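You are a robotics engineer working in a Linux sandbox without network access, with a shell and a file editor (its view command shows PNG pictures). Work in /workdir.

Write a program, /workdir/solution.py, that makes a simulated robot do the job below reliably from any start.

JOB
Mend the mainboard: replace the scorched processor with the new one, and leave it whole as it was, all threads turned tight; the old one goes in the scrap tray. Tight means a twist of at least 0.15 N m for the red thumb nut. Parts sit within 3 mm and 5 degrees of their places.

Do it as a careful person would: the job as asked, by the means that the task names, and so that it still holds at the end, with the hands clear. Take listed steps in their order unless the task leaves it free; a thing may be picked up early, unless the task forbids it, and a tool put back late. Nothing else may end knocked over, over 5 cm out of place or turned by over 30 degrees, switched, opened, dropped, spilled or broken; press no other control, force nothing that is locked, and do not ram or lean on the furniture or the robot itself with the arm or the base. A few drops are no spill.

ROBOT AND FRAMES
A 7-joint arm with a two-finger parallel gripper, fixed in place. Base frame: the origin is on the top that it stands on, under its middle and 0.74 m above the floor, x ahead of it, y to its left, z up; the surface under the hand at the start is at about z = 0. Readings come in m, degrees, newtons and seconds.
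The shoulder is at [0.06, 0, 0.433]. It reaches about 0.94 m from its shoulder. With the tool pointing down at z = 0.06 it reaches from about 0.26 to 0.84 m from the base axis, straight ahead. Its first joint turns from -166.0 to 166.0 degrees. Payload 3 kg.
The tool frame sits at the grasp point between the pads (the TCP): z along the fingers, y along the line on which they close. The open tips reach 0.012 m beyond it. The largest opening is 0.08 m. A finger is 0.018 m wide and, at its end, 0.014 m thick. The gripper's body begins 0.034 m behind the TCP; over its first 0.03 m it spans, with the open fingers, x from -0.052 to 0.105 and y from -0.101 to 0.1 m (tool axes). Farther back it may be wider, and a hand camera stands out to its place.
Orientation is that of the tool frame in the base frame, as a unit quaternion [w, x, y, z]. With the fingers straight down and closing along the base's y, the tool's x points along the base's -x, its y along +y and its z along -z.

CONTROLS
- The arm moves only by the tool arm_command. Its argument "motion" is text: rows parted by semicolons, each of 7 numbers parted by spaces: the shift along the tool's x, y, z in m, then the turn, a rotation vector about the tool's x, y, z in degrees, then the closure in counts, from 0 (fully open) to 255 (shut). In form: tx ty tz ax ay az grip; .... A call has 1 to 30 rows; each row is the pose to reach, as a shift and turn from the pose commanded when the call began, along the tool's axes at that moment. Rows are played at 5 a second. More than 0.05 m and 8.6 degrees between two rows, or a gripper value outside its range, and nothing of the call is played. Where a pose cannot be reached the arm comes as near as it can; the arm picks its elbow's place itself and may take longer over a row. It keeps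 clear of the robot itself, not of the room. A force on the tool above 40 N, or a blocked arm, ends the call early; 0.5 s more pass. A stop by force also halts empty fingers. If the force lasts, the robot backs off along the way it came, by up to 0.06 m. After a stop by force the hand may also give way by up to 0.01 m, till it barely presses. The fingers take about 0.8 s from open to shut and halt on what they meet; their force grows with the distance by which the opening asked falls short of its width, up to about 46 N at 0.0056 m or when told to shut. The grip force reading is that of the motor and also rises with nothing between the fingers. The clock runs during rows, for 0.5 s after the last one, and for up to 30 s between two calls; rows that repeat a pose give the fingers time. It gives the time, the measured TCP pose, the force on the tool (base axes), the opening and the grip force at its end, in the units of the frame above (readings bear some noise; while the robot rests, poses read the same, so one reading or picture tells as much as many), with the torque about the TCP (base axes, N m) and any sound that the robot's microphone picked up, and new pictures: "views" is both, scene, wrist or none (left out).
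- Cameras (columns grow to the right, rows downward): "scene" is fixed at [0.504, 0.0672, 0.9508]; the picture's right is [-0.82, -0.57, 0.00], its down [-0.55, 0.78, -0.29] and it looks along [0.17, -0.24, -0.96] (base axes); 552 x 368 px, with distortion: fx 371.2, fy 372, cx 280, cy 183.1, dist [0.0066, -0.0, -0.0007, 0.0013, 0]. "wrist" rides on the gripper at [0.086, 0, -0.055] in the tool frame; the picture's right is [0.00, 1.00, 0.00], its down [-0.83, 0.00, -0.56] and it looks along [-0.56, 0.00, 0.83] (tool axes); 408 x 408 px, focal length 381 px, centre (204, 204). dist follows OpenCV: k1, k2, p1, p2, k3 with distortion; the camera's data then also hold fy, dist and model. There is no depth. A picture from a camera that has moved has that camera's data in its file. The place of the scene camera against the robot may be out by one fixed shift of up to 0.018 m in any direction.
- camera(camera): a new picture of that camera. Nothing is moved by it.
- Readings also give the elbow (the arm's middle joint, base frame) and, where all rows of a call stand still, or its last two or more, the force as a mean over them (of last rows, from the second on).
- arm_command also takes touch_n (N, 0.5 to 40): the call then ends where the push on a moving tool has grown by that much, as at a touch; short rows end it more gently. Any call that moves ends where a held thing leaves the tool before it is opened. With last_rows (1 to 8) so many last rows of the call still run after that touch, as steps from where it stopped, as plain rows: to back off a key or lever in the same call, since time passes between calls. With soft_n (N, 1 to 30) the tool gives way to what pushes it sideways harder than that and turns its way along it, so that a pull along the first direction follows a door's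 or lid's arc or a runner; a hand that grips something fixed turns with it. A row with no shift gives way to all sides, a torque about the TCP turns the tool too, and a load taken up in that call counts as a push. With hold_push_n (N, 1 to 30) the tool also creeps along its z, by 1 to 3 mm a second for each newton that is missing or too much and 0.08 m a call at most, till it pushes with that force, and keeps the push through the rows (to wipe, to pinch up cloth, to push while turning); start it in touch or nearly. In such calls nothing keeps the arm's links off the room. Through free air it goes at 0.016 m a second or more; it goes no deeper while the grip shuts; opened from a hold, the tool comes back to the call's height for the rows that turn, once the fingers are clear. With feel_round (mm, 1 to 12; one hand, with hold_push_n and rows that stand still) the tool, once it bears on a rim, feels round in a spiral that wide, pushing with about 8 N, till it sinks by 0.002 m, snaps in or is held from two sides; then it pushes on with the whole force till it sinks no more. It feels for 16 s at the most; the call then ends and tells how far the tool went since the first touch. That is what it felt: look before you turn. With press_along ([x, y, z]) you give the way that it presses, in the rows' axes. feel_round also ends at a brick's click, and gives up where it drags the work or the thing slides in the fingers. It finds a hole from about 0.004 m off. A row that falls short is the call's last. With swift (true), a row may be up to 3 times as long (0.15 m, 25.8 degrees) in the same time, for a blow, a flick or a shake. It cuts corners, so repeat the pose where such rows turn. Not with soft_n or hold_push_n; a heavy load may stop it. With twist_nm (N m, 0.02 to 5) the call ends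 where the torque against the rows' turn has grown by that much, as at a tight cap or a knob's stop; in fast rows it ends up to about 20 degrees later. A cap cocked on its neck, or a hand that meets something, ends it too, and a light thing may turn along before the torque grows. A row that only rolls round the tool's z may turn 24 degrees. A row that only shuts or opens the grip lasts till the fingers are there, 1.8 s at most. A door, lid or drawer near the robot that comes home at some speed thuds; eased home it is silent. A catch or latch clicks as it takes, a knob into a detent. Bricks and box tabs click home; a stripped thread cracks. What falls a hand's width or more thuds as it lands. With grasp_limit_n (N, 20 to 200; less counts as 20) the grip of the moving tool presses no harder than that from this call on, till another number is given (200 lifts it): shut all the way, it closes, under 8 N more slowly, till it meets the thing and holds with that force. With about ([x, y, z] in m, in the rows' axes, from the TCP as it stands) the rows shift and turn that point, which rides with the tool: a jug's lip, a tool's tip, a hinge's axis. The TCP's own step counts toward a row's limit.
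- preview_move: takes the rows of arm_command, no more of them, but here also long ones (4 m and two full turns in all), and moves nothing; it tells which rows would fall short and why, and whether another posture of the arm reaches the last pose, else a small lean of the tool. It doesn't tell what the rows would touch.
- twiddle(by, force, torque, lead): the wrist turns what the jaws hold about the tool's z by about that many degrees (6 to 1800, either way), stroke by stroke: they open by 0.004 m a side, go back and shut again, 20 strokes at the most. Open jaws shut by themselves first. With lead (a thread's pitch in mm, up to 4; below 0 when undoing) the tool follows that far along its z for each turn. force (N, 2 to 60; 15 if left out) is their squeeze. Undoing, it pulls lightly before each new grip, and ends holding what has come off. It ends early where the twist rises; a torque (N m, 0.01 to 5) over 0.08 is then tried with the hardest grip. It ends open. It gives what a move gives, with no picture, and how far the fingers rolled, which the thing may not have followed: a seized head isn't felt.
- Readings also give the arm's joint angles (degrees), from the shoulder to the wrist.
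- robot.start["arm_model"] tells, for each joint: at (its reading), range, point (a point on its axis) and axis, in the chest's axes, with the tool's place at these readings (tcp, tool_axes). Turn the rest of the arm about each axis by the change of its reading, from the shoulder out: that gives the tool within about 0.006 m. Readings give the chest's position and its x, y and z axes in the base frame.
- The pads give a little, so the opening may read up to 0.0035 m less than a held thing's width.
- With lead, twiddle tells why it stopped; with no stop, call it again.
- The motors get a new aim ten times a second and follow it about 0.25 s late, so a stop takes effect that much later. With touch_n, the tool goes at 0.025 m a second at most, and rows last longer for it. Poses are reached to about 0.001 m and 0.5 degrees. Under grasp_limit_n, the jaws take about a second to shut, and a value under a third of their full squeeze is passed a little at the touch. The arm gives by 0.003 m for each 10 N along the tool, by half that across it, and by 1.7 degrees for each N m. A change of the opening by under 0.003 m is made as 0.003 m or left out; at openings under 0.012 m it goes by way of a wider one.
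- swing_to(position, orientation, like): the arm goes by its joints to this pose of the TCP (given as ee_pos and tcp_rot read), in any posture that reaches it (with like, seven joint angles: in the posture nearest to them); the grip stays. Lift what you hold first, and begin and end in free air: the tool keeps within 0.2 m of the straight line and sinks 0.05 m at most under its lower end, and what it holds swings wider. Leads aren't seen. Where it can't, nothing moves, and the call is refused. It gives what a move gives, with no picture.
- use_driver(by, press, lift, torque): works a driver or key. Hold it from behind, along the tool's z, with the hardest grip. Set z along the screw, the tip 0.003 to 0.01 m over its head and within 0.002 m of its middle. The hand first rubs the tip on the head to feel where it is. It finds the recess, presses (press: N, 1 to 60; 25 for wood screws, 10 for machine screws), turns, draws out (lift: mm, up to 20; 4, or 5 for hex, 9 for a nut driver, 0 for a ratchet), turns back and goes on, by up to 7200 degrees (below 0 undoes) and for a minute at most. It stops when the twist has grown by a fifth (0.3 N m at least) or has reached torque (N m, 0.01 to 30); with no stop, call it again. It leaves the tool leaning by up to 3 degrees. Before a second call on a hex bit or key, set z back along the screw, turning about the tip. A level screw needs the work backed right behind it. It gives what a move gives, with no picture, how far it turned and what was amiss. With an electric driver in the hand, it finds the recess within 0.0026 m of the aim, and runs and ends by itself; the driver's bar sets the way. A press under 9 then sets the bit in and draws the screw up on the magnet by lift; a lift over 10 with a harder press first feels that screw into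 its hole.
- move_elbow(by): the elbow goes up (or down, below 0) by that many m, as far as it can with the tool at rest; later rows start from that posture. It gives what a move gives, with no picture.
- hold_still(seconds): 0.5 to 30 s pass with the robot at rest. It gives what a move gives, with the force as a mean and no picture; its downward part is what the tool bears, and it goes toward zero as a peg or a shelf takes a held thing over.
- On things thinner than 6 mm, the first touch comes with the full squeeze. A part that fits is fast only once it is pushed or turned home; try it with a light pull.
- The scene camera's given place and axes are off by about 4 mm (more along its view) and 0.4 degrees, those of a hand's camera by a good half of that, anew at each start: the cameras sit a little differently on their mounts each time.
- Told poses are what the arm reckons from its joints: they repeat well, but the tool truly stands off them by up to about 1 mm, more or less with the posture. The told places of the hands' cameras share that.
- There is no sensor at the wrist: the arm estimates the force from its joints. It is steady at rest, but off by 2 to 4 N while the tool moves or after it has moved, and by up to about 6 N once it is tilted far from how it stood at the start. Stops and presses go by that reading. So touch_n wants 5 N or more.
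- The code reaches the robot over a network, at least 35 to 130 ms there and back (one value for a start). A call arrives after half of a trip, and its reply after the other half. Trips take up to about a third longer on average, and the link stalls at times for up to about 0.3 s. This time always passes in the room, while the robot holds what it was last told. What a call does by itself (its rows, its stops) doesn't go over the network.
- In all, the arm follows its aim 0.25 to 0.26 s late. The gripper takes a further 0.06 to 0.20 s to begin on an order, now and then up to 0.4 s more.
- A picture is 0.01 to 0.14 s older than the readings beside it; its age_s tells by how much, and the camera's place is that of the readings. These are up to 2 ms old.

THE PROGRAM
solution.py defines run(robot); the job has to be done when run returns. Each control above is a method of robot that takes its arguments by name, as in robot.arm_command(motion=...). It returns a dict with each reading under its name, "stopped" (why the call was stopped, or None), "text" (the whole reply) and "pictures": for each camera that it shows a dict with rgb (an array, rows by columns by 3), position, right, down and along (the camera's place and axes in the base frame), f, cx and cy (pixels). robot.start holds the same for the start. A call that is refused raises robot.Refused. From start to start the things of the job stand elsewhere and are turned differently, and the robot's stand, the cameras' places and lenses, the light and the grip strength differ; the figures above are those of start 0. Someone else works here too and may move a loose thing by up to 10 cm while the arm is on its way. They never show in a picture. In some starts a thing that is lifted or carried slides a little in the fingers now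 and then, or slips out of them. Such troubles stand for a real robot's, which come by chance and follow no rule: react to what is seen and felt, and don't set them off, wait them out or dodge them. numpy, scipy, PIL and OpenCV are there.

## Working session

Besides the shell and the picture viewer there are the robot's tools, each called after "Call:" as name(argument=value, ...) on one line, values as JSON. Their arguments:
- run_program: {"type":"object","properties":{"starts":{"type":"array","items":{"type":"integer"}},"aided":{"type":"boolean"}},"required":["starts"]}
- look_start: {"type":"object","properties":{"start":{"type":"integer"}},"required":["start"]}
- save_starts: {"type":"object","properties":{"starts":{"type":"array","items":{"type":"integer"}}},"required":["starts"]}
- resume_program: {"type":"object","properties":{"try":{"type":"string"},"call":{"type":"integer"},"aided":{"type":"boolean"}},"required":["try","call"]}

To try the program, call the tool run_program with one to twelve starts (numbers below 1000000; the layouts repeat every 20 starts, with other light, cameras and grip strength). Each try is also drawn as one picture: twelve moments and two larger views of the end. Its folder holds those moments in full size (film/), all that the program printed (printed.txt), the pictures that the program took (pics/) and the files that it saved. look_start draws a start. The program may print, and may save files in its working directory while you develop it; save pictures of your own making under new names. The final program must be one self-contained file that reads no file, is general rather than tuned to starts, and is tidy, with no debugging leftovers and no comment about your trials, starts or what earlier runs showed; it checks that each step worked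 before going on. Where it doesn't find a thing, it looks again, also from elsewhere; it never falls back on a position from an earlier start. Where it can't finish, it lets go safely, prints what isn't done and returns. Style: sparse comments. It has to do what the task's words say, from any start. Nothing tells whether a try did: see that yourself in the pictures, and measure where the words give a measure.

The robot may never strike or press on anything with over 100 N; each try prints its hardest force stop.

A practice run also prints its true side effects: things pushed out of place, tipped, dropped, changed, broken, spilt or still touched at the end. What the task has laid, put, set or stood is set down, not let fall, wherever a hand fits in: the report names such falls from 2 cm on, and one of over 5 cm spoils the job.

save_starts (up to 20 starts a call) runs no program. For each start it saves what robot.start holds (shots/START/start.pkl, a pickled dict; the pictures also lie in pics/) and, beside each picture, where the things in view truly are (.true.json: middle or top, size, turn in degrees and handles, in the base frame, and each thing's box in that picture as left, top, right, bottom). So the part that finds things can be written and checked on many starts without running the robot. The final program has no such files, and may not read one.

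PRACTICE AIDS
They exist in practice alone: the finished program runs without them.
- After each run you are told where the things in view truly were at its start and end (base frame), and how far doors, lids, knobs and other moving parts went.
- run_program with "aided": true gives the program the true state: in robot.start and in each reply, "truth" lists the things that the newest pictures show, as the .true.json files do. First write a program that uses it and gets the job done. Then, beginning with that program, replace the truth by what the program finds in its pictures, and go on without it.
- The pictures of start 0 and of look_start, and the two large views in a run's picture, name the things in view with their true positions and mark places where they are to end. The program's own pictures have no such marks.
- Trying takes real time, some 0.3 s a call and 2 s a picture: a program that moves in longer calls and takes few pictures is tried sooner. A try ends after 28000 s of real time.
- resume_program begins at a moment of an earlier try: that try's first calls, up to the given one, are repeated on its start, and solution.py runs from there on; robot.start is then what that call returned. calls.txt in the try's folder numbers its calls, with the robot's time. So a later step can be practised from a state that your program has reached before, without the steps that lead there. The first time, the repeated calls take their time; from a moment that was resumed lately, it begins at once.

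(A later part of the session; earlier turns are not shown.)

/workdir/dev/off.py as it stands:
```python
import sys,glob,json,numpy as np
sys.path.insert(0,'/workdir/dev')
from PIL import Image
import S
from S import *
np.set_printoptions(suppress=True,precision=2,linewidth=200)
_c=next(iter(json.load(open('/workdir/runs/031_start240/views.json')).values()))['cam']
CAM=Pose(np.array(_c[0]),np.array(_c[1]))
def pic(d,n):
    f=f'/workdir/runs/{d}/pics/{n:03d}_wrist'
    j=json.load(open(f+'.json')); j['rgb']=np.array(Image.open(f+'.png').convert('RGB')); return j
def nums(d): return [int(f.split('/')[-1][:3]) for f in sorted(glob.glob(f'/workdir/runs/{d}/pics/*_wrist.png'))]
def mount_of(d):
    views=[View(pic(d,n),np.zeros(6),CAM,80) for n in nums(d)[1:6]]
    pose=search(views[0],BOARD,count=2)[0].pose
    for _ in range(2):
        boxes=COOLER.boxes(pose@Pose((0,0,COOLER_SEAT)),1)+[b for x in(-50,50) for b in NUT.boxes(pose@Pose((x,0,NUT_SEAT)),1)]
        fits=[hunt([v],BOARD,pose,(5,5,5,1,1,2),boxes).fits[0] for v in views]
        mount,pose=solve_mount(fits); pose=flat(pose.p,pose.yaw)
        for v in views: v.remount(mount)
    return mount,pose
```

```bash
cd /workdir; wc -l solution.py src/*; cmp solution.py dev/final_047.py && echo same; cat src/i_job.py
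```

```text
  1642 solution.py
   141 src/a_geometry.py
    85 src/b_pictures.py
    93 src/c_edges.py
    57 src/d_models.py
   200 src/e_fitting.py
   107 src/f_ground.py
   146 src/g_arm.py
   326 src/h_bench.py
   487 src/i_job.py
    91 src/z_dev.py
  3375 total
same
# ---------------------------------------------------------------- the job

LEAD, TIGHT = 0.8, 0.15
WHOLE_THREAD, SNUG = 6 * 360, 45  # degrees that a nut has left to turn
PITCH_RANGE = (-28, 54)


def fallen(part, pose):
    return part.model is NUT and pose.tilt > 25


def ways_to_hold(part):
    """Poses of the tool in a part's frame; some only serve to get it out of a tight spot."""
    pose, hold = part.pose, part.hold
    if pose.tilt > (170 if part.model is NUT else 90):
        for turn in range(0, 360, max(part.model.period, 30)):
            yield Way(flat((0, 0, part.model.top - 12), turn), hold, 0)
    elif fallen(part, pose):
        head, middle = pose([NUT_HEAD, (0, 0, ENDWISE_HOLD.height)])
        for turn, pitch, roll in product((0, 180), range(-20, 41, 10), range(-12, 13, 6)):
            tool = hand(head, bearing(pose.p - head) + turn, pitch) @ Pose((0, 0, -6))
            yield Way(flat((0, 0, 0), roll) @ pose.inv() @ tool, hold, 0.1 * abs(pitch) + 0.4 * abs(roll))
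        for turn, pitch in product((-90, 90), range(-45, 46, 15)) if abs(pose.tilt - 90) < 15 else ():
            tool = hand(middle, bearing(pose.p - head) + turn, pitch) @ Pose((0, 0, -6))
            yield Way(pose.inv() @ tool, ENDWISE_HOLD, 30 + 0.05 * abs(pitch))
    else:
        for rank, turn in enumerate(hold.turns):
            yield Way(hand((0, 0, hold.height), turn), hold, 0.15 * rank)
        if part.model is not NUT and part.astray:
            for turn, pitch, slide in product(range(0, 360, 90), range(-15, 46, 15), range(-16, 17, 4)):
                tool = flat((0, 0, hold.height), turn) @ hand((slide, 0, 0), 0, pitch)
                yield Way(tool, hold, 40 + abs(slide) + 0.3 * abs(pitch))


def likeness(tool, other):
    """1 for the same grip, falling to 0 as place, closing line and slant differ."""
    closing, slant = np.linalg.norm(np.cross(tool.R.T[1:], other.R.T[1:]), axis=1)
    return np.exp(-(np.linalg.norm(tool.p - other.p) / 12) ** 2 - (closing / 0.5) ** 2 - (slant / 0.8) ** 2)


class Job(Bench):
    def __init__(self, arm):
        super().__init__(arm)
        self.spots, self.tight_heights, self.to_turn, self.blamed_grips = {}, {}, {}, {}

    def plan_parking(self, part):
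        """Look for bare bench for a part, leaving room for the cooler."""
        self.ground = Ground(next(self.wide_views(self.board.pose.p)), self.board.pose)
        if part is not self.cooler and self.cooler.mounted:
            self.choose_spot(self.cooler)
        self.spots[part] = self.choose_spot(part)

    def choose_spot(self, part, skew=0):
        studs = [self.board.pose(nut.seat.p) for nut in self.nuts if part in self.nuts and nut is not part]
        spot = self.ground.spot(part, flat(self.board.pose(part.seat.p), self.board.pose.yaw), studs, skew)
        if spot is None:
            raise Stuck(f'there is no room on the bench for the {part.name}')
        self.ground.claim(part, spot)
        return spot

    def way_to_hold(self, part, destination=None):
        """The way that leaves room for the hand, and for the wrist both here and at the destination."""
        def cost(way):
            tool = part.pose @ way.tool
            points = tool(underside(way.hold.opening))
            crowding = sum(max(0, (skyline(obstacles, points, margin) - points[:, 2]).max()) for margin in (1, 4))
            strain = max(abs(wrist_turn(at.p, (at @ way.tool).yaw)) for at in (part.pose, destination or part.pose))
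            stretch = apart(tool(WRIST), 0)
            distrust = sum(blame * likeness(tool, failed) for failed, blame in self.blamed_grips.items())
            return (5 * (max(strain, WRIST_PLAY) + max(stretch, FARTHEST) + round(crowding)) + way.drawback
                    + self.ground.danger(points) + distrust)

        obstacles = self.obstacles(part)
        return min(ways_to_hold(part), key=cost)

    def close_on(self, part, tool, hold):
        """Bring the open fingers down round a part."""
        self.arm.jaws(hold.opening)
        above = tool @ Pose((0, 0, -50))
        if abs(wrap(above.yaw - self.arm.yaw)) > 5 or apart(above.p, self.arm.aim.p) > 4:
            self.travel(above)
        else:
            self.arm.go(above, 10)
        touch = self.arm.feel(tool)
        if touch is not None and touch > hold.slack:
            self.arm.go(above, 10)
            raise Mishap(f'the hand met something beside the {part.name}')
        if touch is not None:
            self.arm.rise(0.4)

    def take(self, part, hold):
        self.arm.grasp(hold.squeeze)
        if not hold.widths[0] < self.arm.width < hold.widths[1]:
            self.arm.jaws(hold.opening)
            raise Mishap(f'the fingers did not get the {part.name}')
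        self.load, self.grip = part, self.arm.pose.inv() @ part.pose
        self.grip.p[1] -= self.grip((0, 0, hold.height))[1]
        was_mounted, part.mounted, start = part.mounted, False, self.arm.aim
        if self.arm.rise(max(self.free_height([start]) - start.p[2], 15), 2.5, touch_n=12):
            self.arm.go(start, 2.5, touch_n=12)
            self.release()
            part.mounted = was_mounted
            raise Mishap(f'the {part.name} does not come free')
        if was_mounted:
            self.watch_load(self.arm.view())

    def pick(self, part, destination=None):
        """A grip that fails is shunned next time, though a level part that slips gets a second try."""
        def tool():
            return self.way_to_hold(part, destination).tool

        self.arm.jaws(part.hold.opening)
        if part.mounted:
            self.seated(part, self.over_board((part.seat @ tool()).raised(55)))
        if not part.mounted:
            self.locate(part, lambda pose: (pose @ tool()).yaw)
        if part is self.new and part.pose.tilt > 90:
            raise Stuck(f'the {part.name} lies face down')
        way = self.way_to_hold(part, destination)
        grip = part.pose @ way.tool
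        self.blamed_grips[grip], part.astray = 150, not part.mounted
        self.close_on(part, grip, way.hold)
        if part.pose.tilt < 5:
            self.blamed_grips[grip] = 25
        self.take(part, way.hold)
        self.blamed_grips.clear()
        part.astray = False

    def get_hold_of(self, part, destination=None):
        """Have a part in the fingers, and a nut upright there."""
        for _ in range(4):
            if self.load is not part:
                self.park()
                self.pick(part, destination)
            if not fallen(part, hand((0, 0, 0)) @ self.grip):
                return
            self.stand_up(part)
        raise Stuck(f'the {part.name} could not be stood up')

    def crosswise(self, turn):
        """The hand's turn against the board: this one, or the opposite where the wrist needs it."""
        return handy_yaw(self.board.pose.p, self.board.pose.yaw + turn) - self.board.pose.yaw

    def stand_up(self, nut):
        """Stand a fallen nut on the cooler, where the hand has room to lean."""
        self.seated(self.cooler, self.over_board(hand((0, 0, 110), self.crosswise(90))))
        top, yaw = self.cooler.pose(COOLER.middle), self.board.pose.yaw + self.crosswise(90)
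        middle = np.mean(PITCH_RANGE)
        pitch = middle + wrap(np.degrees(np.arctan2(self.grip.R[0, 2], -self.grip.R[2, 2])) - middle)
        if self.arm.width > ENDWISE_HOLD.widths[0] - 3:
            yaw, nut.lost = self.board.pose.yaw + self.crosswise(0), True
        elif not PITCH_RANGE[0] < pitch < PITCH_RANGE[1]:
            self.take_anew(nut, flat(top, yaw), pitch)
        self.set_down(self.resting(top, yaw))
        self.release()

    def take_anew(self, nut, top, pitch):
        """Lay a nut along the fins and swing the fingers round its head; at that pitch it would stand."""
        lean, regrip = (-NUT_LEAN, PITCH_RANGE[0]) if pitch > 0 else (NUT_LEAN, PITCH_RANGE[1])
        lying = top.raised(9.1) @ Pose(R=rot('y', lean)) @ self.upright((0, 0, -14), 0)
        rim = flat(lying((0, 0, NUT.top)), top.yaw).at_height(top.p[2])
        shortfall = np.clip(pitch + lean, *PITCH_RANGE) - (pitch + lean)
        self.set_down(rim @ Pose(R=rot('y', shortfall)) @ rim.inv() @ lying)
        self.release(opening=26, lift=0)
        nut.pose, head = lying, lying(NUT_HEAD) + (0, 0, 2.5)
        swing = straight(Pose(head, self.arm.aim.R), hand(head, top.yaw, regrip), 10)
        self.arm.follow([pose @ Pose((0, 0, -4)) for pose in swing], touch_n=10)
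        self.take(nut, NUT_HOLD)

    def upright(self, point, yaw):
        """The load's pose when it stands at that point with the hand at that yaw."""
        return flat(point, yaw - self.grip.inv().yaw)

    def resting(self, point, yaw):
        """Upright if the hand can lean so far; else the load rests there the way it is held."""
        held = hand((0, 0, 0), yaw) @ self.grip
        if held.tilt < PITCH_RANGE[1] + 6:
            return self.upright(point, yaw)
        hull = held(self.load.model.hull)
        return held.shifted(point - np.r_[hull.mean(0)[:2], hull[:, 2].min()])

    def set_down(self, place):
        """Lower the load till it is felt to rest on a surface."""
        self.travel((place @ self.grip.inv()).raised(max(43 - place.p[2], 25)))
        self.watch_load(self.arm.view())
        tool = place @ self.grip.inv()
        hover = tool.at_height(self.arm.aim.p[2])
        self.arm.go(hover)
        touch = self.arm.feel(tool, beyond=8)
        if touch is None or touch > 10:
            self.arm.go(hover)
            raise Mishap(f'the {self.load.name} found no footing where it was to be set down')
        self.load.pose = Pose(self.pose_of(self.load).p, place.R).at_height(place.p[2])

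    def release(self, opening=None, lift=35):
        part, self.load = self.load, None
        self.arm.jaws(opening or max(part.hold.opening, self.arm.width + 8))
        if lift:
            self.arm.rise(lift, 10)

    def park(self):
        part = self.load
        if not part:
            return
        if apart(self.ground.centre, self.board.pose.p) > 15:
            self.plan_parking(part)
        skew = 90 * round(self.skew() / 90)
        if skew or part not in self.spots:
            self.spots[part] = self.choose_spot(part, skew)
        try:
            self.set_down(self.resting(self.spots[part].p, self.spots[part].yaw + skew))
        except Mishap:
            if self.arm.held_width:
                self.ground.give_up(part)
                del self.spots[part]
            raise
        self.release()

    def skew(self):
        """By how much the hand is turned from a grip with which the load can go on the board."""
        board = self.board.pose
        skews = [wrap(self.grip.inv().yaw - turn) for turn in self.load.hold.turns
                 if abs(wrist_turn(board.p, board.yaw + turn)) < WRIST_PLAY + 10]
        return 0 if self.load.model is NUT else min(skews, key=abs)

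    def held_squarely(self):
        way = self.grip.inv()
        return way.tilt > 172 and abs(self.skew()) < 20 and apart(way.p, 0) < 3

    def insert(self, seat, entry):
        """Lower the load into its seat on the board; it begins to enter that much higher."""
        part = self.load
        for shift in (0, 0, 0.7, -0.7, 1.4, -1.4):
            if not self.held_squarely():
                break
            self.watch_load(self.over_board((seat @ self.grip.inv()).raised(entry + 24)))
            tool = self.board.pose @ seat @ self.grip.inv()
            tool = tool.shifted(rot('z', tool.yaw) @ (shift, 0, 0))
            self.arm.go(tool.raised(entry + 10), 5)
            touch = self.arm.feel(tool, beyond=5)
            if touch is not None and touch < 2:
                part.pose, part.mounted = self.board.pose @ seat, True
                return self.release()
            self.arm.rise(12, 3)
        self.park()
        raise Mishap(f'the {part.name} needs a new grip')

    def confirm_seated(self, part):
        if not self.seated(part, self.over_board(part.seat @ hand((0, 0, 75), self.crosswise(-90)))):
            raise Mishap(f'the {part.name} does not sit right')

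    def gauge(self, nut):
        """Look at a nut on its stud; tell how many degrees it is short of where it first sat."""
        self.arm.jaws(NUT_HOLD.opening)
        view = self.over_board(hand(nut.seat.raised(90).p, bearing(nut.pose.p) + 30 - self.board.pose.yaw))
        match = best(track([view], NUT, self.board.pose @ nut.seat.raised(up), (0.1, 0.1, 3, 0, 0, 0),
                           self.boxes(nut), 6) for up in (0, 3, 6))
        if match.score < LIKELY:
            nut.mounted, nut.lost = False, True
            raise Mishap(f'the {nut.name} is not on its stud')
        height = match.pose.p[2] - self.board.pose.p[2]
        nut.pose = self.board.pose @ nut.seat.at_height(height)
        return 360 * (height - self.tight_heights.setdefault(nut, height)) / LEAD

    def engage(self, nut, shift=(0, 0, 0)):
        """Bring the open fingers round the head of a nut that has just been gauged."""
        tool = hand(nut.pose.raised(32.5).p + shift, bearing(nut.pose.p) + 30)
        self.close_on(nut, tool.at_height(max(tool.p[2], self.board.pose.p[2] + 68.3)), NUT_HOLD)

    def remove_nut(self, nut):
        if nut not in self.spots:
            self.plan_parking(nut)
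        for tries in range(8):
            if not nut.mounted:
                break
            stubborn = self.gauge(nut) < 360 and tries > 0
            self.engage(nut)
            hang = self.arm.pose.p[2] - nut.pose.p[2]
            self.arm.twiddle(-1800, LEAD, 60 if stubborn else 25)
            if self.arm.closure == 255 and self.arm.pose.p[2] - hang > NUT_PERCH:
                nut.pose = flat(self.arm.pose.raised(-hang).p, self.arm.yaw)
                self.take(nut, NUT_HOLD)
        else:
            raise Stuck(f'the {nut.name} does not come off')
        self.get_hold_of(nut)
        self.park()

    def remove_cooler(self):
        if self.cooler.mounted:
            self.plan_parking(self.cooler)
        self.get_hold_of(self.cooler)
        self.park()

    def over_tray(self, pose):
        return handy_yaw(pose.p, wrap(pose.yaw + 90, 180))

    def in_tray(self):
        self.locate(self.tray, self.over_tray)
        if self.old.mounted or self.load is self.old:
            return False
        self.locate(self.old, lambda pose: self.over_tray(self.tray.pose))
        hull = (self.tray.pose.inv() @ self.old.pose)(CHIP.hull)
        return (np.abs(hull[:, :2]) < (44, 36.5)).all() and hull[:, 2].min() < TRAY_FLOOR + 4

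    def scrap_old(self):
        for _ in range(3):
            if self.in_tray():
                return
            self.get_hold_of(self.old)
            self.locate(self.tray, self.over_tray)
            floor = self.tray.pose.raised(TRAY_FLOOR)
            self.set_down(self.resting(floor.p, self.over_tray(floor)))
            self.release()
        raise Mishap('the scorched processor does not lie in the tray')

    def fit(self, part, entry):
        if not part.mounted:
            self.get_hold_of(part, self.board.pose)
            self.insert(part.seat, entry)
        self.confirm_seated(part)

    def fit_nut(self, nut):
        if not nut.mounted:
            self.get_hold_of(nut)
            if not self.cooler.mounted:
                self.fit(self.cooler, 12)
                self.get_hold_of(nut)
            turn = bearing(self.board.pose.p) + 30 - self.board.pose.yaw
            self.to_turn[nut] = WHOLE_THREAD
            self.insert(self.upright(nut.seat.at_height(NUT_PERCH).p, turn), 5)
        self.run_down(nut)

    def run_down(self, nut):
        """Turn a nut till it is snug, so that tightening the other one cannot cock the cooler.

        The count of turns is finer than the picture, which overrules it only when they disagree.
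        Each grip drags the board a little, so it is aimed toward where the board belongs.
        """
        for tries in range(8):
            miscount = self.gauge(nut) - self.to_turn[nut]
            self.to_turn[nut] += miscount if abs(miscount) > 170 else 0.15 * miscount
            angle = self.to_turn[nut] - SNUG
            if abs(angle) < 25:
                return
            if tries == 2 and angle > WHOLE_THREAD - 360:
                nut.mounted = False
                raise Mishap(f'the {nut.name} does not catch its thread')
            creep = self.board.pose(nut.seat.p) - self.home(nut.seat.p)
            self.engage(nut, (0, 0, 4) - np.clip(2 * creep, -1, 1))
            stopped, rolled = self.arm.twiddle(min(angle, 1800), LEAD, 20)
            self.to_turn[nut] -= rolled
            if stopped and abs(rolled) < 30 and angle < 360:
                return
        if self.to_turn[nut] > 360:
            raise Stuck(f'the {nut.name} does not run down its stud')

    def nip_up(self, nut):
        """Turn a nut on; tell whether the wrist felt the full twist in two strokes."""
        self.to_turn[nut] = self.gauge(nut)
        if self.to_turn[nut] > 360:
            self.run_down(nut)
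            return False
        self.engage(nut)
        firm = 0
        for _ in range(6):
            firm += self.arm.wring(NUT_HOLD.opening - 7) >= TIGHT
            if firm == 2:
                return True
        return False

    def nip_up_both(self):
        """Take the nuts in turn till each has been found tight twice."""
        found = dict.fromkeys(self.nuts, 0)
        for nut in self.nuts * 6:
            if not nut.mounted:
                self.fit_nut(nut)
            if found[nut] < 2:
                found[nut] += self.nip_up(nut)
        if min(found.values()) < 2:
            raise Stuck('the full twist was not felt at both nuts')

    def ease_off_both(self):
        """The higher nut gives way first, and takes the strain off the other."""
        for nut in sorted(self.nuts, key=self.to_turn.get, reverse=True):
            self.to_turn[nut] = self.gauge(nut)
            self.engage(nut)
            for _ in range(3):
                self.to_turn[nut] += 60 * (self.arm.wring(NUT_HOLD.opening - 7, -1) < TIGHT)
        for nut in self.nuts:
            self.run_down(nut)

    def board_shifted(self):
        return apart(self.board.pose.p, self.home.p) > 20 or abs(wrap(self.board.pose.yaw - self.home.yaw)) > 15

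    def draw_board_home(self):
        """Slide the board back to where it stood, by its cooler."""
        tool = self.cooler.seat @ self.way_to_hold(self.cooler, self.home).tool
        self.arm.jaws(COOLER_HOLD.opening)
        self.over_board(tool.raised(55))
        self.close_on(self.cooler, self.board.pose @ tool, COOLER_HOLD)
        self.arm.grasp(COOLER_HOLD.squeeze)
        self.arm.rise(1.5)
        self.arm.go((self.home @ tool).at_height(self.arm.aim.p[2]), 3, touch_n=20)
        self.arm.rise(-1.5)
        self.arm.jaws(COOLER_HOLD.opening)
        drawn = self.arm.aim @ tool.inv()
        self.set_board(flat(drawn.p, drawn.yaw).at_height(self.home.p[2]))
        self.over_board(tool.raised(55))

    def tighten(self):
        """Nuts that end deeper than they first sat have drawn the cooler down askew, and are eased off."""
        for _ in range(4):
            if self.board_shifted():
                self.draw_board_home()
        for again in (False, True, True):
            if again:
                self.ease_off_both()
            self.nip_up_both()
            self.to_turn = {nut: self.gauge(nut) for nut in self.nuts}
            if sum(self.to_turn.values()) > -210:
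                return
        raise Stuck('the nuts are tight, but sit deeper than they did')

    def inspect(self):
        self.scrap_old()
        self.confirm_seated(self.cooler)
        if self.board_shifted():
            raise Stuck('the mainboard no longer stands where it did')

    def steps(self):
        first, second = self.nuts
        return [('find the mainboard', self.survey),
                ('take off the first nut', lambda: self.remove_nut(first)),
                ('take off the second nut', lambda: self.remove_nut(second)),
                ('lift off the cooler', self.remove_cooler),
                ('put the scorched processor in the scrap tray', self.scrap_old),
                ('seat the new processor', lambda: self.fit(self.new, 5.5)),
                ('put the cooler back', lambda: self.fit(self.cooler, 12)),
                ('screw on the first nut', lambda: self.fit_nut(first)),
                ('screw on the second nut', lambda: self.fit_nut(second)),
                ('tighten both nuts', self.tighten),
                ('look the work over', self.inspect)]

    def recover(self):
        """Take note of a lost load, and get the arm ready to go on."""
        if self.load and not self.arm.held_width:
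            part, self.load = self.load, None
            part.pose, part.lost = self.arm.pose @ self.grip, True
        if not self.load and self.arm.closure == 255:
            self.arm.jaws(max(self.arm.width + 8, NUT_HOLD.opening))
        self.arm.untangle()

    def attempt(self, step, tries=12):
        for _ in range(tries):
            try:
                self.recover()
                return step()
            except (Mishap, self.arm.robot.Refused) as mishap:
                print('Mishap:', mishap)
        raise Stuck('it went wrong too often')

    def let_go(self):
        """Lower whatever is still held till it rests on something, and open the fingers."""
        if self.load:
            self.arm.feel(self.arm.aim.at_height(10))
            self.release()

    def clear_hand(self):
        self.arm.rise(max(250 - self.arm.aim.p[2], 10))

    def withdraw(self):
        for action in (self.park, self.let_go, self.clear_hand):
            with suppress(Stuck):
                self.attempt(action, tries=2)


def run(robot):
    job = Job(Arm(robot))
    steps = job.steps()
    try:
        while steps:
            job.attempt(steps[0][1])
            print('Done:', steps.pop(0)[0])
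    except (Stuck, ValueError, cv2.error) as reason:
        print(f'Stopped: {reason}. Not done:', '; '.join(name for name, _ in steps))
    finally:
        job.withdraw()
```

```bash
cd /workdir; cat runs/047_start358/printed.txt; cd dev; python gg.py 047_start358; cat build.sh; cat gg.py
```

```text
Done: find the mainboard
Done: take off the first nut
Done: take off the second nut
Done: lift off the cooler
Done: put the scorched processor in the scrap tray
Done: seat the new processor
Done: put the cooler back
Done: screw on the first nut
Done: screw on the second nut
Stopped: the nuts are tight, but sit deeper than they did. Not done: tighten both nuts; look the work over
047_start358 18:A31.78(0) 26:A33.88(946) 34:A35.93(1869) 56:B31.62(0) 64:B33.53(859) 72:B35.49(1742) 202:A36.45(2105) 210:A34.45(1202) 218:A31.87(43) 233:B36.12(2026) 241:B33.78(973) 249:B31.94(141) 251:A31.87(42) 281:B32.0(172) 307:A31.01(-347) 321:B31.63(3) 335:A30.92(-387) 349:A31.09(-310) 351:B31.31(-139) 353:B31.33(-132) 371:A31.09(-308) 389:A31.44(-150) 396:A31.97(86) 398:B31.78(71) 405:B31.94(144) 407:A31.97(86) 437:B32.04(186) 463:A31.05(-328) 477:B31.7(34) 491:A31.08(-315) 505:A31.04(-330) 507:B31.34(-125) 509:B31.3(-143) 527:A31.02(-342) 546:A31.49(-130) 553:A32.02(109) 555:B31.8(79) 562:B31.85(103) 564:A31.84(26) 594:B31.78(71) 624:A31.28(-223) 638:B31.47(-66) 652:A31.03(-336) 670:A30.94(-377) 672:B31.37(-113)
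cd /workdir; cat src/[a-e]_*.py > dev/V.py; cat src/[a-y]_*.py > dev/S.py
if [ "$1" = dev ]; then cat dev/S.py src/z_dev.py $2 $3 > solution.py; fi
if [ "$1" = final ]; then cp dev/S.py solution.py; fi
python -c "import ast;ast.parse(open('/workdir/solution.py').read())"
from off import *
def gauges(d):
    mount,b=mount_of(d); ref={}; out=[]
    cams=[int(l.split()[0]) for l in open(f'/workdir/runs/{d}/calls.txt') if 'camera' in l]
    allp=[f.split('/')[-1] for f in sorted(glob.glob(f'/workdir/runs/{d}/pics/*.png'))][2:]
    call={int(f[:3]):c for f,c in zip(allp,cams)}
    for n in nums(d)[6:]:
        p=pic(d,n)
        if not 0.173<p['position'][2]<0.179: continue
        v=View(p,mount,CAM,36)
        x=50*np.sign((b.inv()@v.tool).p[0])
        cb=COOLER.boxes(b@Pose((0,0,COOLER_SEAT)),1); nb=lambda x:NUT.boxes(b@Pose((x,0,NUT_SEAT)),1)
        m=hunt([v],BOARD,b,(3,3,0,0,0,2),cb+nb(50)+nb(-50))
        if m.score<SURE: continue
        b=flat(m.pose.p,m.pose.yaw)
        k=best(track([v],NUT,b@Pose((x,0,NUT_SEAT+up)),(0.1,0.1,3,0,0,0),cb+nb(-x),6) for up in (0,3,6))
        h=k.pose.p[2]-b.p[2]
        out.append((call[n],'A' if x<0 else 'B',round(h,2),round(450*(h-ref.setdefault(x,h)))))
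    return out
if __name__=='__main__':
    for d in sys.argv[1:]: print(d,' '.join(f'{c}:{w}{h}({g})' for c,w,h,g in gauges(d)))
```

```bash
cd /workdir; cat src/g_arm.py src/d_models.py src/z_dev.py; cat dev/x_slide.py; ls dev
```

```text
# ---------------------------------------------------------------- the arm

class Mishap(Exception):
    """A step went wrong, and may be tried again."""


class Stuck(Exception):
    """The job cannot go on."""


class Arm:
    """The robot's controls, by way of poses in the base frame.

    The tool follows its aim in jerks of almost a millimetre, so moves start from the
    aim, which is kept as a running mean of the readings.
    """

    def __init__(self, robot):
        self.robot, self.reading = robot, robot.start
        self.aim, self.aim_readings = self.pose, 1
        self.camera = self.pose.inv() @ View(robot.start['pictures']['wrist']).told
        self.mount = np.zeros(6)
        self.closure = self.counts(self.width)
        self.held_width, self.knocks = None, 0

    @staticmethod
    def counts(width):
        return int(np.clip(round(255 * (1 - width / 80)), 0, 255))

    @property
    def pose(self):
        w, x, y, z = self.reading['tcp_rot']
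        return Pose(np.array(self.reading['ee_pos']) / MM, Rotation.from_quat([x, y, z, w]).as_matrix())

    @property
    def width(self):
        return self.reading['width'] / MM

    @property
    def yaw(self):
        """The hand's yaw, counted on past a half turn as the wrist joint is."""
        rough = bearing(self.aim.p) - self.reading['joint angles'][6]
        return rough + wrap(self.aim.yaw - rough)

    def view(self, camera='wrist'):
        picture = self.robot.camera(camera=camera)['pictures'][camera]
        return View(picture, self.mount, self.camera, self.width) if camera == 'wrist' else View(picture)

    def update_aim(self, end):
        if self.reading['stopped']:
            way = unit(end.p - self.aim.p)
            end = end.shifted(way * ((self.pose.p - end.p) @ way))
        error = end.step_to(self.pose)
        self.aim_readings = 1 if np.abs(error).max() > 2.5 else min(self.aim_readings + 1, 6)
        self.aim = end.nudged(error / self.aim_readings)

    def play(self, path, **options):
        rows = (self.aim.step_to(pose) * [MM, MM, MM, 1, 1, 1] for pose in path)
        motion = '; '.join(' '.join(f'{v:.5f}' for v in row) + f' {self.closure}' for row in rows)
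        self.reading = self.robot.arm_command(motion=motion, **options)
        self.update_aim(path[-1])
        stopped = self.reading['stopped']
        if self.held_width and self.width < self.held_width - 4:
            self.held_width = None
            raise Mishap('the part slipped out of the fingers')
        if 'out of reach' in self.reading['text']:
            raise Mishap('a pose was out of reach')
        if stopped and 'touch_n' not in options:
            self.knocks += 1
            raise Stuck('the arm keeps meeting something') if self.knocks > 2 else Mishap(stopped)
        return stopped

    def follow(self, path, **options):
        """Lead the tool through these poses; tell whether a touch ended it."""
        return any(self.play(path[first:first + 22], **options) for first in range(0, len(path), 22))

    def route(self, target, stride):
        """A straight way to a pose, turning the way that the wrist has room for."""
        turn = wrap(target.yaw - self.yaw)
        if abs(turn) > 5:
            turn = bearing(target.p) + WRIST_MIDDLE + wrist_turn(target.p, target.yaw) - self.yaw
        return straight(self.aim, target, stride, turn)

    def go(self, target, stride=40.0, **options):
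        return self.follow(self.route(target, stride), **options)

    def rise(self, by, stride=20.0, **options):
        return self.go(self.aim.raised(by), stride, **options)

    def raise_elbow(self):
        """Turns of the hand let the elbow sink to one side, from where it may swing round."""
        if abs(self.reading['joint angles'][2]) > 20:
            self.reading = self.robot.move_elbow(by=0.2)

    def untangle(self):
        if abs(self.reading['joint angles'][2]) > 75:
            self.go(self.aim.at_height(300))
            self.reading = self.robot.swing_to(position=self.reading['ee_pos'],
                                               orientation=self.reading['tcp_rot'],
                                               like=[bearing(self.aim.p), 20, 0, 120, 0, 40, -45])
            self.aim, self.aim_readings = self.pose, 1

    def feel(self, target, beyond=0.0):
        """Feel the way straight to a pose; tell how far short of it a touch ended it, if one did."""
        way, touch = unit(target.p - self.aim.p), None
        if (target.p - self.aim.p) @ way > 16 and self.go(target.shifted(-13 * way), 4, touch_n=7):
            touch = (target.p - self.pose.p) @ way
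        for _ in range(5):
            if not self.go(target.shifted(beyond * way), 1, touch_n=5):
                return None
            earlier, touch = touch, (target.p - self.pose.p) @ way
            if touch < 0.7 or (earlier is not None and earlier - touch < 0.5):
                break
        return touch

    def jaws(self, width):
        self.held_width = None
        if self.closure != self.counts(width) or abs(self.width - width) > 3:
            self.closure = self.counts(width)
            self.play([self.aim])

    def grasp(self, squeeze):
        self.closure = 255
        self.play([self.aim], grasp_limit_n=squeeze)
        self.held_width = self.width if self.width > 2 else None

    def twiddle(self, angle, lead, squeeze):
        """Turn a nut along its thread; tell why that ended early, and how far the fingers rolled."""
        options = dict(lead=lead, torque=0.08) if angle > 0 else dict(lead=-lead)
        self.held_width = None
        self.reading = self.robot.twiddle(by=float(angle), force=squeeze, **options)
        self.aim, self.aim_readings = self.pose, 1
        self.closure = 255 if self.reading['gripper_force'] > 5 else self.counts(self.width)
        return self.reading['stopped'], self.reading['fingers rolled']

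    def wring(self, opening, way=1):
        """One stroke, clockwise or back, with the hardest grip; tell the twist that letting go releases."""
        self.grasp(200)
        self.play([self.aim.turned(way * angle) for angle in (12, 24, 36, 46, 52, 56, 60)])
        wound = self.reading['torque'][2]
        self.jaws(opening)
        twist = way * (wound - self.reading['torque'][2])
        self.play([self.aim.turned(way * angle) for angle in (-20, -40, -60)])
        return twist


# ---------------------------------------------------------------- the parts

FIN_PITCH = 4.22


def board_model():
    ports = [(-44, -28), (-15, 7), (15, 29), (35, 49)]
    edges = [rectangle(-70, 70, -62, 78, 13.6, BLUE, 4),
             outline([(37.4, 40), (37.4, 21.75), (19.2, 40)], 13.6, LIGHT, 1.5),
             facing(line((-50, 57, 13.6), (50, 57, 13.6), (0, 1, 0), BLACK, 24), -1),
             facing(line((-50, 57, 20.1), (50, 57, 20.1), (0, 1, 0), BLACK, 24), 1)]
    edges += [block(x - 6, x + 6, 34.2, 46.2, 13.6, 15.2, BLACK, 1.5) for x in (-54, 54)]
    edges += [circle((x, -35, 21.7), 3.07, LIGHT, 10) for x in range(-30, 31, 10)]
    edges += [rectangle(a, b, -60.8, -45, 25.6, LIGHT, 2.5) for a, b in ports]
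    solids = [((a, -60.8, 13), (b, -45, 25.5)) for a, b in ports]
    solids += [((x - 4, -4, 13), (x + 4, 4, 41)) for x in (-50, 50)]
    solids += [((-69, -61, 0), (69, 77, 13)), ((-50, 57, 13), (50, 72, 20)),
               ((-22, -22, 13), (22, 22, 21)), ((-33, -38, 13), (33, -32, 21))]
    solids += [((x, y, 13), (x + 12, y + 12, 27)) for x, y in product((-23, 11), repeat=2)]
    return Model(edges, solids, BLUE, middle=(0, 8, 13.6), radius=70, period=360)


def cooler_model():
    top, strap, side = 27.24, 4.72, 26.0
    edges = []
    for s in (-1, 1):
        edges += [line((x, -side, top), (x, side, top), (s, 0, 0), LIGHT, 3)
                  for x in FIN_PITCH * np.arange(-6, 7) - s * 0.82]
        edges += [facing(line((s * 60, -9, z), (s * 60, 9, z), (-s, 0, 0), ANY, 14), face)
                  for z, face in ((4.6, -1), (strap, 1))]
        edges += [facing(circle((s * 50, 0, z), 3.35, ANY, 20), face)
                  for z, face in ((5.5, -1), (4.07, 1))]
        for t in (-1, 1):
            edges += [line((s * 27, t * 9.08, strap), (s * 60, t * 9.08, strap), (0, -t, 0), ANY, 18),
                      line((s * side, t * side, strap), (s * side, t * side, top), (0, -t, 0), ANY, 12),
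                      line((s * side, t * 10, strap), (s * side, t * side, strap), (0, 0, 1), ANY, 8)]
    return Model(edges, [((-25.5, -25.5, 4), (25.5, 25.5, 27)), ((-59, -8.5, 3), (59, 8.5, 3.9))],
                 LIGHT, middle=(0, 0, top), radius=28, period=180)


def tray_model():
    sides = [((s, -0.75, 1), (s, 0.75, 1)) for s in (-1, 1)]
    sides += [((-0.8, s, 1), (0.8, s, 1)) for s in (-1, 1)]
    edges = [facing(line(np.multiply(a, size), np.multiply(b, size), -np.add(a, b) * [1, 1, 0],
                         GOLD, 20), face)
             for size, face in (((43.84, 36.2, 0), -1), ((44.8, 37.4, 22), 1)) for a, b in sides]
    return Model(edges, [((-43, -35.5, 1), (43, 35.5, 21.5))], GOLD, middle=(0, 0, 11), radius=42, period=180)


BOARD, COOLER, TRAY = board_model(), cooler_model(), tray_model()
NUT = Turned([(7.45, 0, 12), (5, 12, 25), (10.7, 25, 37.7)], middle=(0, 0, 24), radius=11, period=1)
CHIP = Model([block(-18.75, 18.75, -18.75, 18.75, 0.46, 1.74, GREEN, 1.5),
              rectangle(-15.08, 15.08, -15.08, 15.08, 4.92, ANY, 1.2)],
             [((-15, -15, 1), (15, 15, 4.9)), ((-18.5, -18.5, 0.6), (18.5, 18.5, 1.6))],
             GREEN, middle=(0, 0, 2), radius=21, period=90)




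# ================================================================ DEV ONLY
import sys as _sys, pickle as _pickle, traceback as _tb, json as _json
np.set_printoptions(suppress=True, precision=2, linewidth=200)
_NAMES = ('processor', 'finned cooler', 'red thumb nut', 'scorched processor', 'mainboard', 'scrap tray', 'chip stand')
_LOG = open('log.txt', 'w')
_print = print
def print(*a): _print(*a); _print('##', *a, file=_LOG, flush=True)
def _log(*a): _print(*a, file=_LOG, flush=True)
def _where():
    return '>'.join(f.name for f in _tb.extract_stack() if f.filename == _where.__code__.co_filename and not f.name.startswith(('_', '<', 'run', 'attempt', 'play', 'follow', 'go')))
class _Spy:
    def __init__(s, r):
        s.r = r; s.start = r.start; s.Refused = r.Refused; s.n = 0; s.seen = {}; s.views = {}; s.last = r.start; s.hook = None
    def __getattr__(s, name):
        def _call(**k):
            r = getattr(s.r, name)(**k); s.n += 1
            if name == 'camera':
                _log(s.n, 'PIC', k['camera'], _where())
                s.views[s.n] = dict(cam=(_J[0].arm.camera.p.tolist(), _J[0].arm.camera.R.tolist()), p=s.last['ee_pos'], q=s.last['tcp_rot'], w=s.last['width'], where=_where(), truth=r.get('truth'), mount=list(_J[0].arm.mount))
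                for t in r.get('truth') or []:
                    if t['name'] in _NAMES and 'centre' in t:
                        key = (t['name'], tuple(t['centre']), t['tilt'], tuple(t['foot_top_z']), round(t['yaw']) % 360)
                        if key not in s.seen:
                            s.seen[key] = 1; _log('      T', t['name'], np.round(np.array(t['centre']) * 1e3), t['yaw'], t['tilt'], t['foot_top_z'])
                return r
            s.last = r
            q = r['tcp_rot']; P = Pose(np.array(r['ee_pos']) * 1e3, Rotation.from_quat([q[1], q[2], q[3], q[0]]).as_matrix())
            extra = ' | '.join(l[:150] for l in r['text'].split('\n') if not l.startswith(('chest', 'elbow', 'truth', 'time', 'ee_pos', 'tcp_rot', 'force:', 'torque', 'width', 'gripper_f', 'joint', 'mean force')))
            o = {a: b for a, b in k.items() if a != 'motion'}
            _log(s.n, f"t{r['time']:.0f}", _where(), o or '', np.round(P.p, 1), f"y{P.yaw:.1f} tl{180 - P.tilt:.1f} F{r['force']} Tz{r['torque'][2]} w{r['width'] * 1e3:.1f}/{r['gripper_force']} q3,7 {r['joint angles'][2]:.0f},{r['joint angles'][6]:.0f}", extra.replace('the force on the tool changed by as much as was asked; the commanded pose', 'TOUCH')[:260])
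            if s.hook: s.hook(s, r)
            return s.last
        return _call
_track = track
def track(views, model, guess, freedom, boxes=(), reach=12, frame=None):
    m = _track(views, model, guess, freedom, boxes, reach, frame)
    name = {id(v): k for k, v in globals().items() if k in ('BOARD', 'NUT', 'CHIP', 'COOLER', 'TRAY')}[id(model)]
    caller = _sys._getframe(1).f_code.co_name
    names = [x.name for x in _tb.extract_stack()][:-1]
    caller = [n for n in names if not n.startswith('<') and n not in ('best', 'fit', 'hunt')][-1]
    f = frame or guess
    text = ' '.join(map(str, ('      fit', caller, name, f'{m.score:.2f}/{m.fits[-1].expected}', np.round(m.pose.p, 2), f'y{m.pose.yaw:.2f} tl{m.pose.tilt:.1f}', 'd', f.step_to(m.pose @ guess.inv() @ f))))
    if caller == 'watch_load': text += f' grip {(f.inv() @ m.pose).p}'
    m.fits[0].text = text
    if not {'best', 'hunt', 'watch_load'} & set(names) and (m.score > 0.45 or caller != 'search'): _log(text)
    return m
_best = best
def best(ms):
    ms = list(ms); m = _best(ms)
    if m.score > 0.45 or 'fit search' not in m.fits[0].text: _log(m.fits[0].text, f'*{[x is m for x in ms].index(True)}/{len(ms)} first {ms[0].score:.2f}')
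    return m
_wring = Arm.wring
def _wring2(self, *a):
    t = _wring(self, *a); T = self.robot.r.camera(camera='wrist').get('truth') if self.robot.start.get('truth') else None; self.robot.n += T is not None
    if T is not None: self.robot.views[self.robot.n] = dict(where='skip')
    _log(f'   >> twist {t:.2f}', [(x['yaw'], x['foot_top_z'][0]) for x in T or [] if x['name'] == 'red thumb nut' and apart(np.array(x['centre']) * 1e3, self.aim.p) < 10]); return t
Arm.wring = _wring2
_gauge = Job.gauge
def _gauge2(self, nut):
    g = _gauge(self, nut); _log(f'   >> gauge {nut.name[0]} {g:.0f} count {self.to_turn.get(nut, 0):.0f}'); return g
Job.gauge = _gauge2
_J = []
_init = Job.__init__
def _init2(self, arm):
    _init(self, arm); _J.append(self)
Job.__init__ = _init2
_attempt = Job.attempt
_STATES = {}
def _attempt2(self, step, **k):
    robot = self.arm.robot; self.arm.robot = None; reading = self.arm.reading; self.arm.reading = None
    def _flat(o):
        if isinstance(o, Pose): return ('P', o.p.tolist(), o.R.tolist())
        return o
    _STATES[robot.n] = dict(mount=list(self.arm.mount), closure=self.arm.closure, parts={p.name: (_flat(p.pose), bool(p.mounted)) for p in self.parts + [self.board, self.tray]})
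    self.arm.robot = robot; self.arm.reading = reading
    _log('==== STEP', len(_STATES) - 1, 'at call', robot.n)
    return _attempt(self, step, **k)
Job.attempt = _attempt2
_run = run
def run(robot):
    spy = _Spy(robot)
    try:
        if '_setup' in globals(): _setup(spy)
        _run(spy)
    except Exception:
        _log(_tb.format_exc()); _print(_tb.format_exc())
    finally:
        _print('\n' * 3000)
        _json.dump(spy.views, open('views.json', 'w')); _json.dump(_STATES, open('states.json', 'w'))

def _slide(self):
    self.arm.mount = np.array([-0.24801454414591956, 1.2347526249792644, -3.0439391362913155, -0.0643819118566376, 0.1733138742258386, -0.06207765606872576])
    self.cooler.mounted = self.old.mounted = True
    self.set_board(flat((580.6, -353.2, -0.17), 0)); self.home = self.board.pose
    self.nuts[0].pose, self.nuts[1].pose = flat((566, -476, 0), 0), flat((641, -460, 0), 0)
    self.arm.closure = 255; self.cooler.pose = self.cooler.pose.raised(15)
    self.arm.grasp = lambda squeeze: setattr(self.arm, 'held_width', self.arm.width)
    self.take(self.cooler, COOLER_HOLD)
    self.set_down(self.resting(np.array((717., -312., 0.)), 45))
    self.release()
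Job.steps = lambda self: [('slide', lambda: _slide(self))]
def _setup(spy):
    spy.start = dict(spy.start, pictures=spy.r.camera(camera='wrist')['pictures'])
S.py
S3.py
S5.py
V.py
after.sh
base.py
build.sh
crop.py
data.py
drops.py
e30.py
e31.py
e32.py
e33.py
e34.py
e35.py
e36.py
e37.py
e38.py
e39.py
e40.py
e41.py
e42.py
e43.py
e44.py
e45.py
e50.py
ed.py
final_032.py
final_034.py
final_047.py
fitboard.py
fitparts.py
gg.py
last.sh
lg.sh
m334.png
m334b.png
m336.png
mont.py
moved.py
mslide.png
off.py
pv.py
s2.sh
seated_034.png
seated_sheet.py
sum.sh
t1.py
t10.py
t11.py
t12.py
t13.py
t14.py
t15.py
t16.py
t17.py
t18.py
t2.py
t20.py
t21.py
t22.py
t23.py
t24.py
t25.py
t26.py
t27.py
t28.py
t29.py
t3.py
t30.py
t31.py
t32.py
t33.py
t34.py
t35.py
t36.py
t37.py
t38.py
t39.py
t4.py
t40.py
t41.py
t42.py
t5.py
t6.py
t7.py
t8.py
t9.py
tw.py
tw2.py
tw3.py
tw4.py
tws.py
v_core.py
v_models.py
vis.py
wl.py
x1.py
x2.py
x_drop.py
x_home.py
x_mode.py
x_mode2.py
x_slide.py
x_tq.py
```

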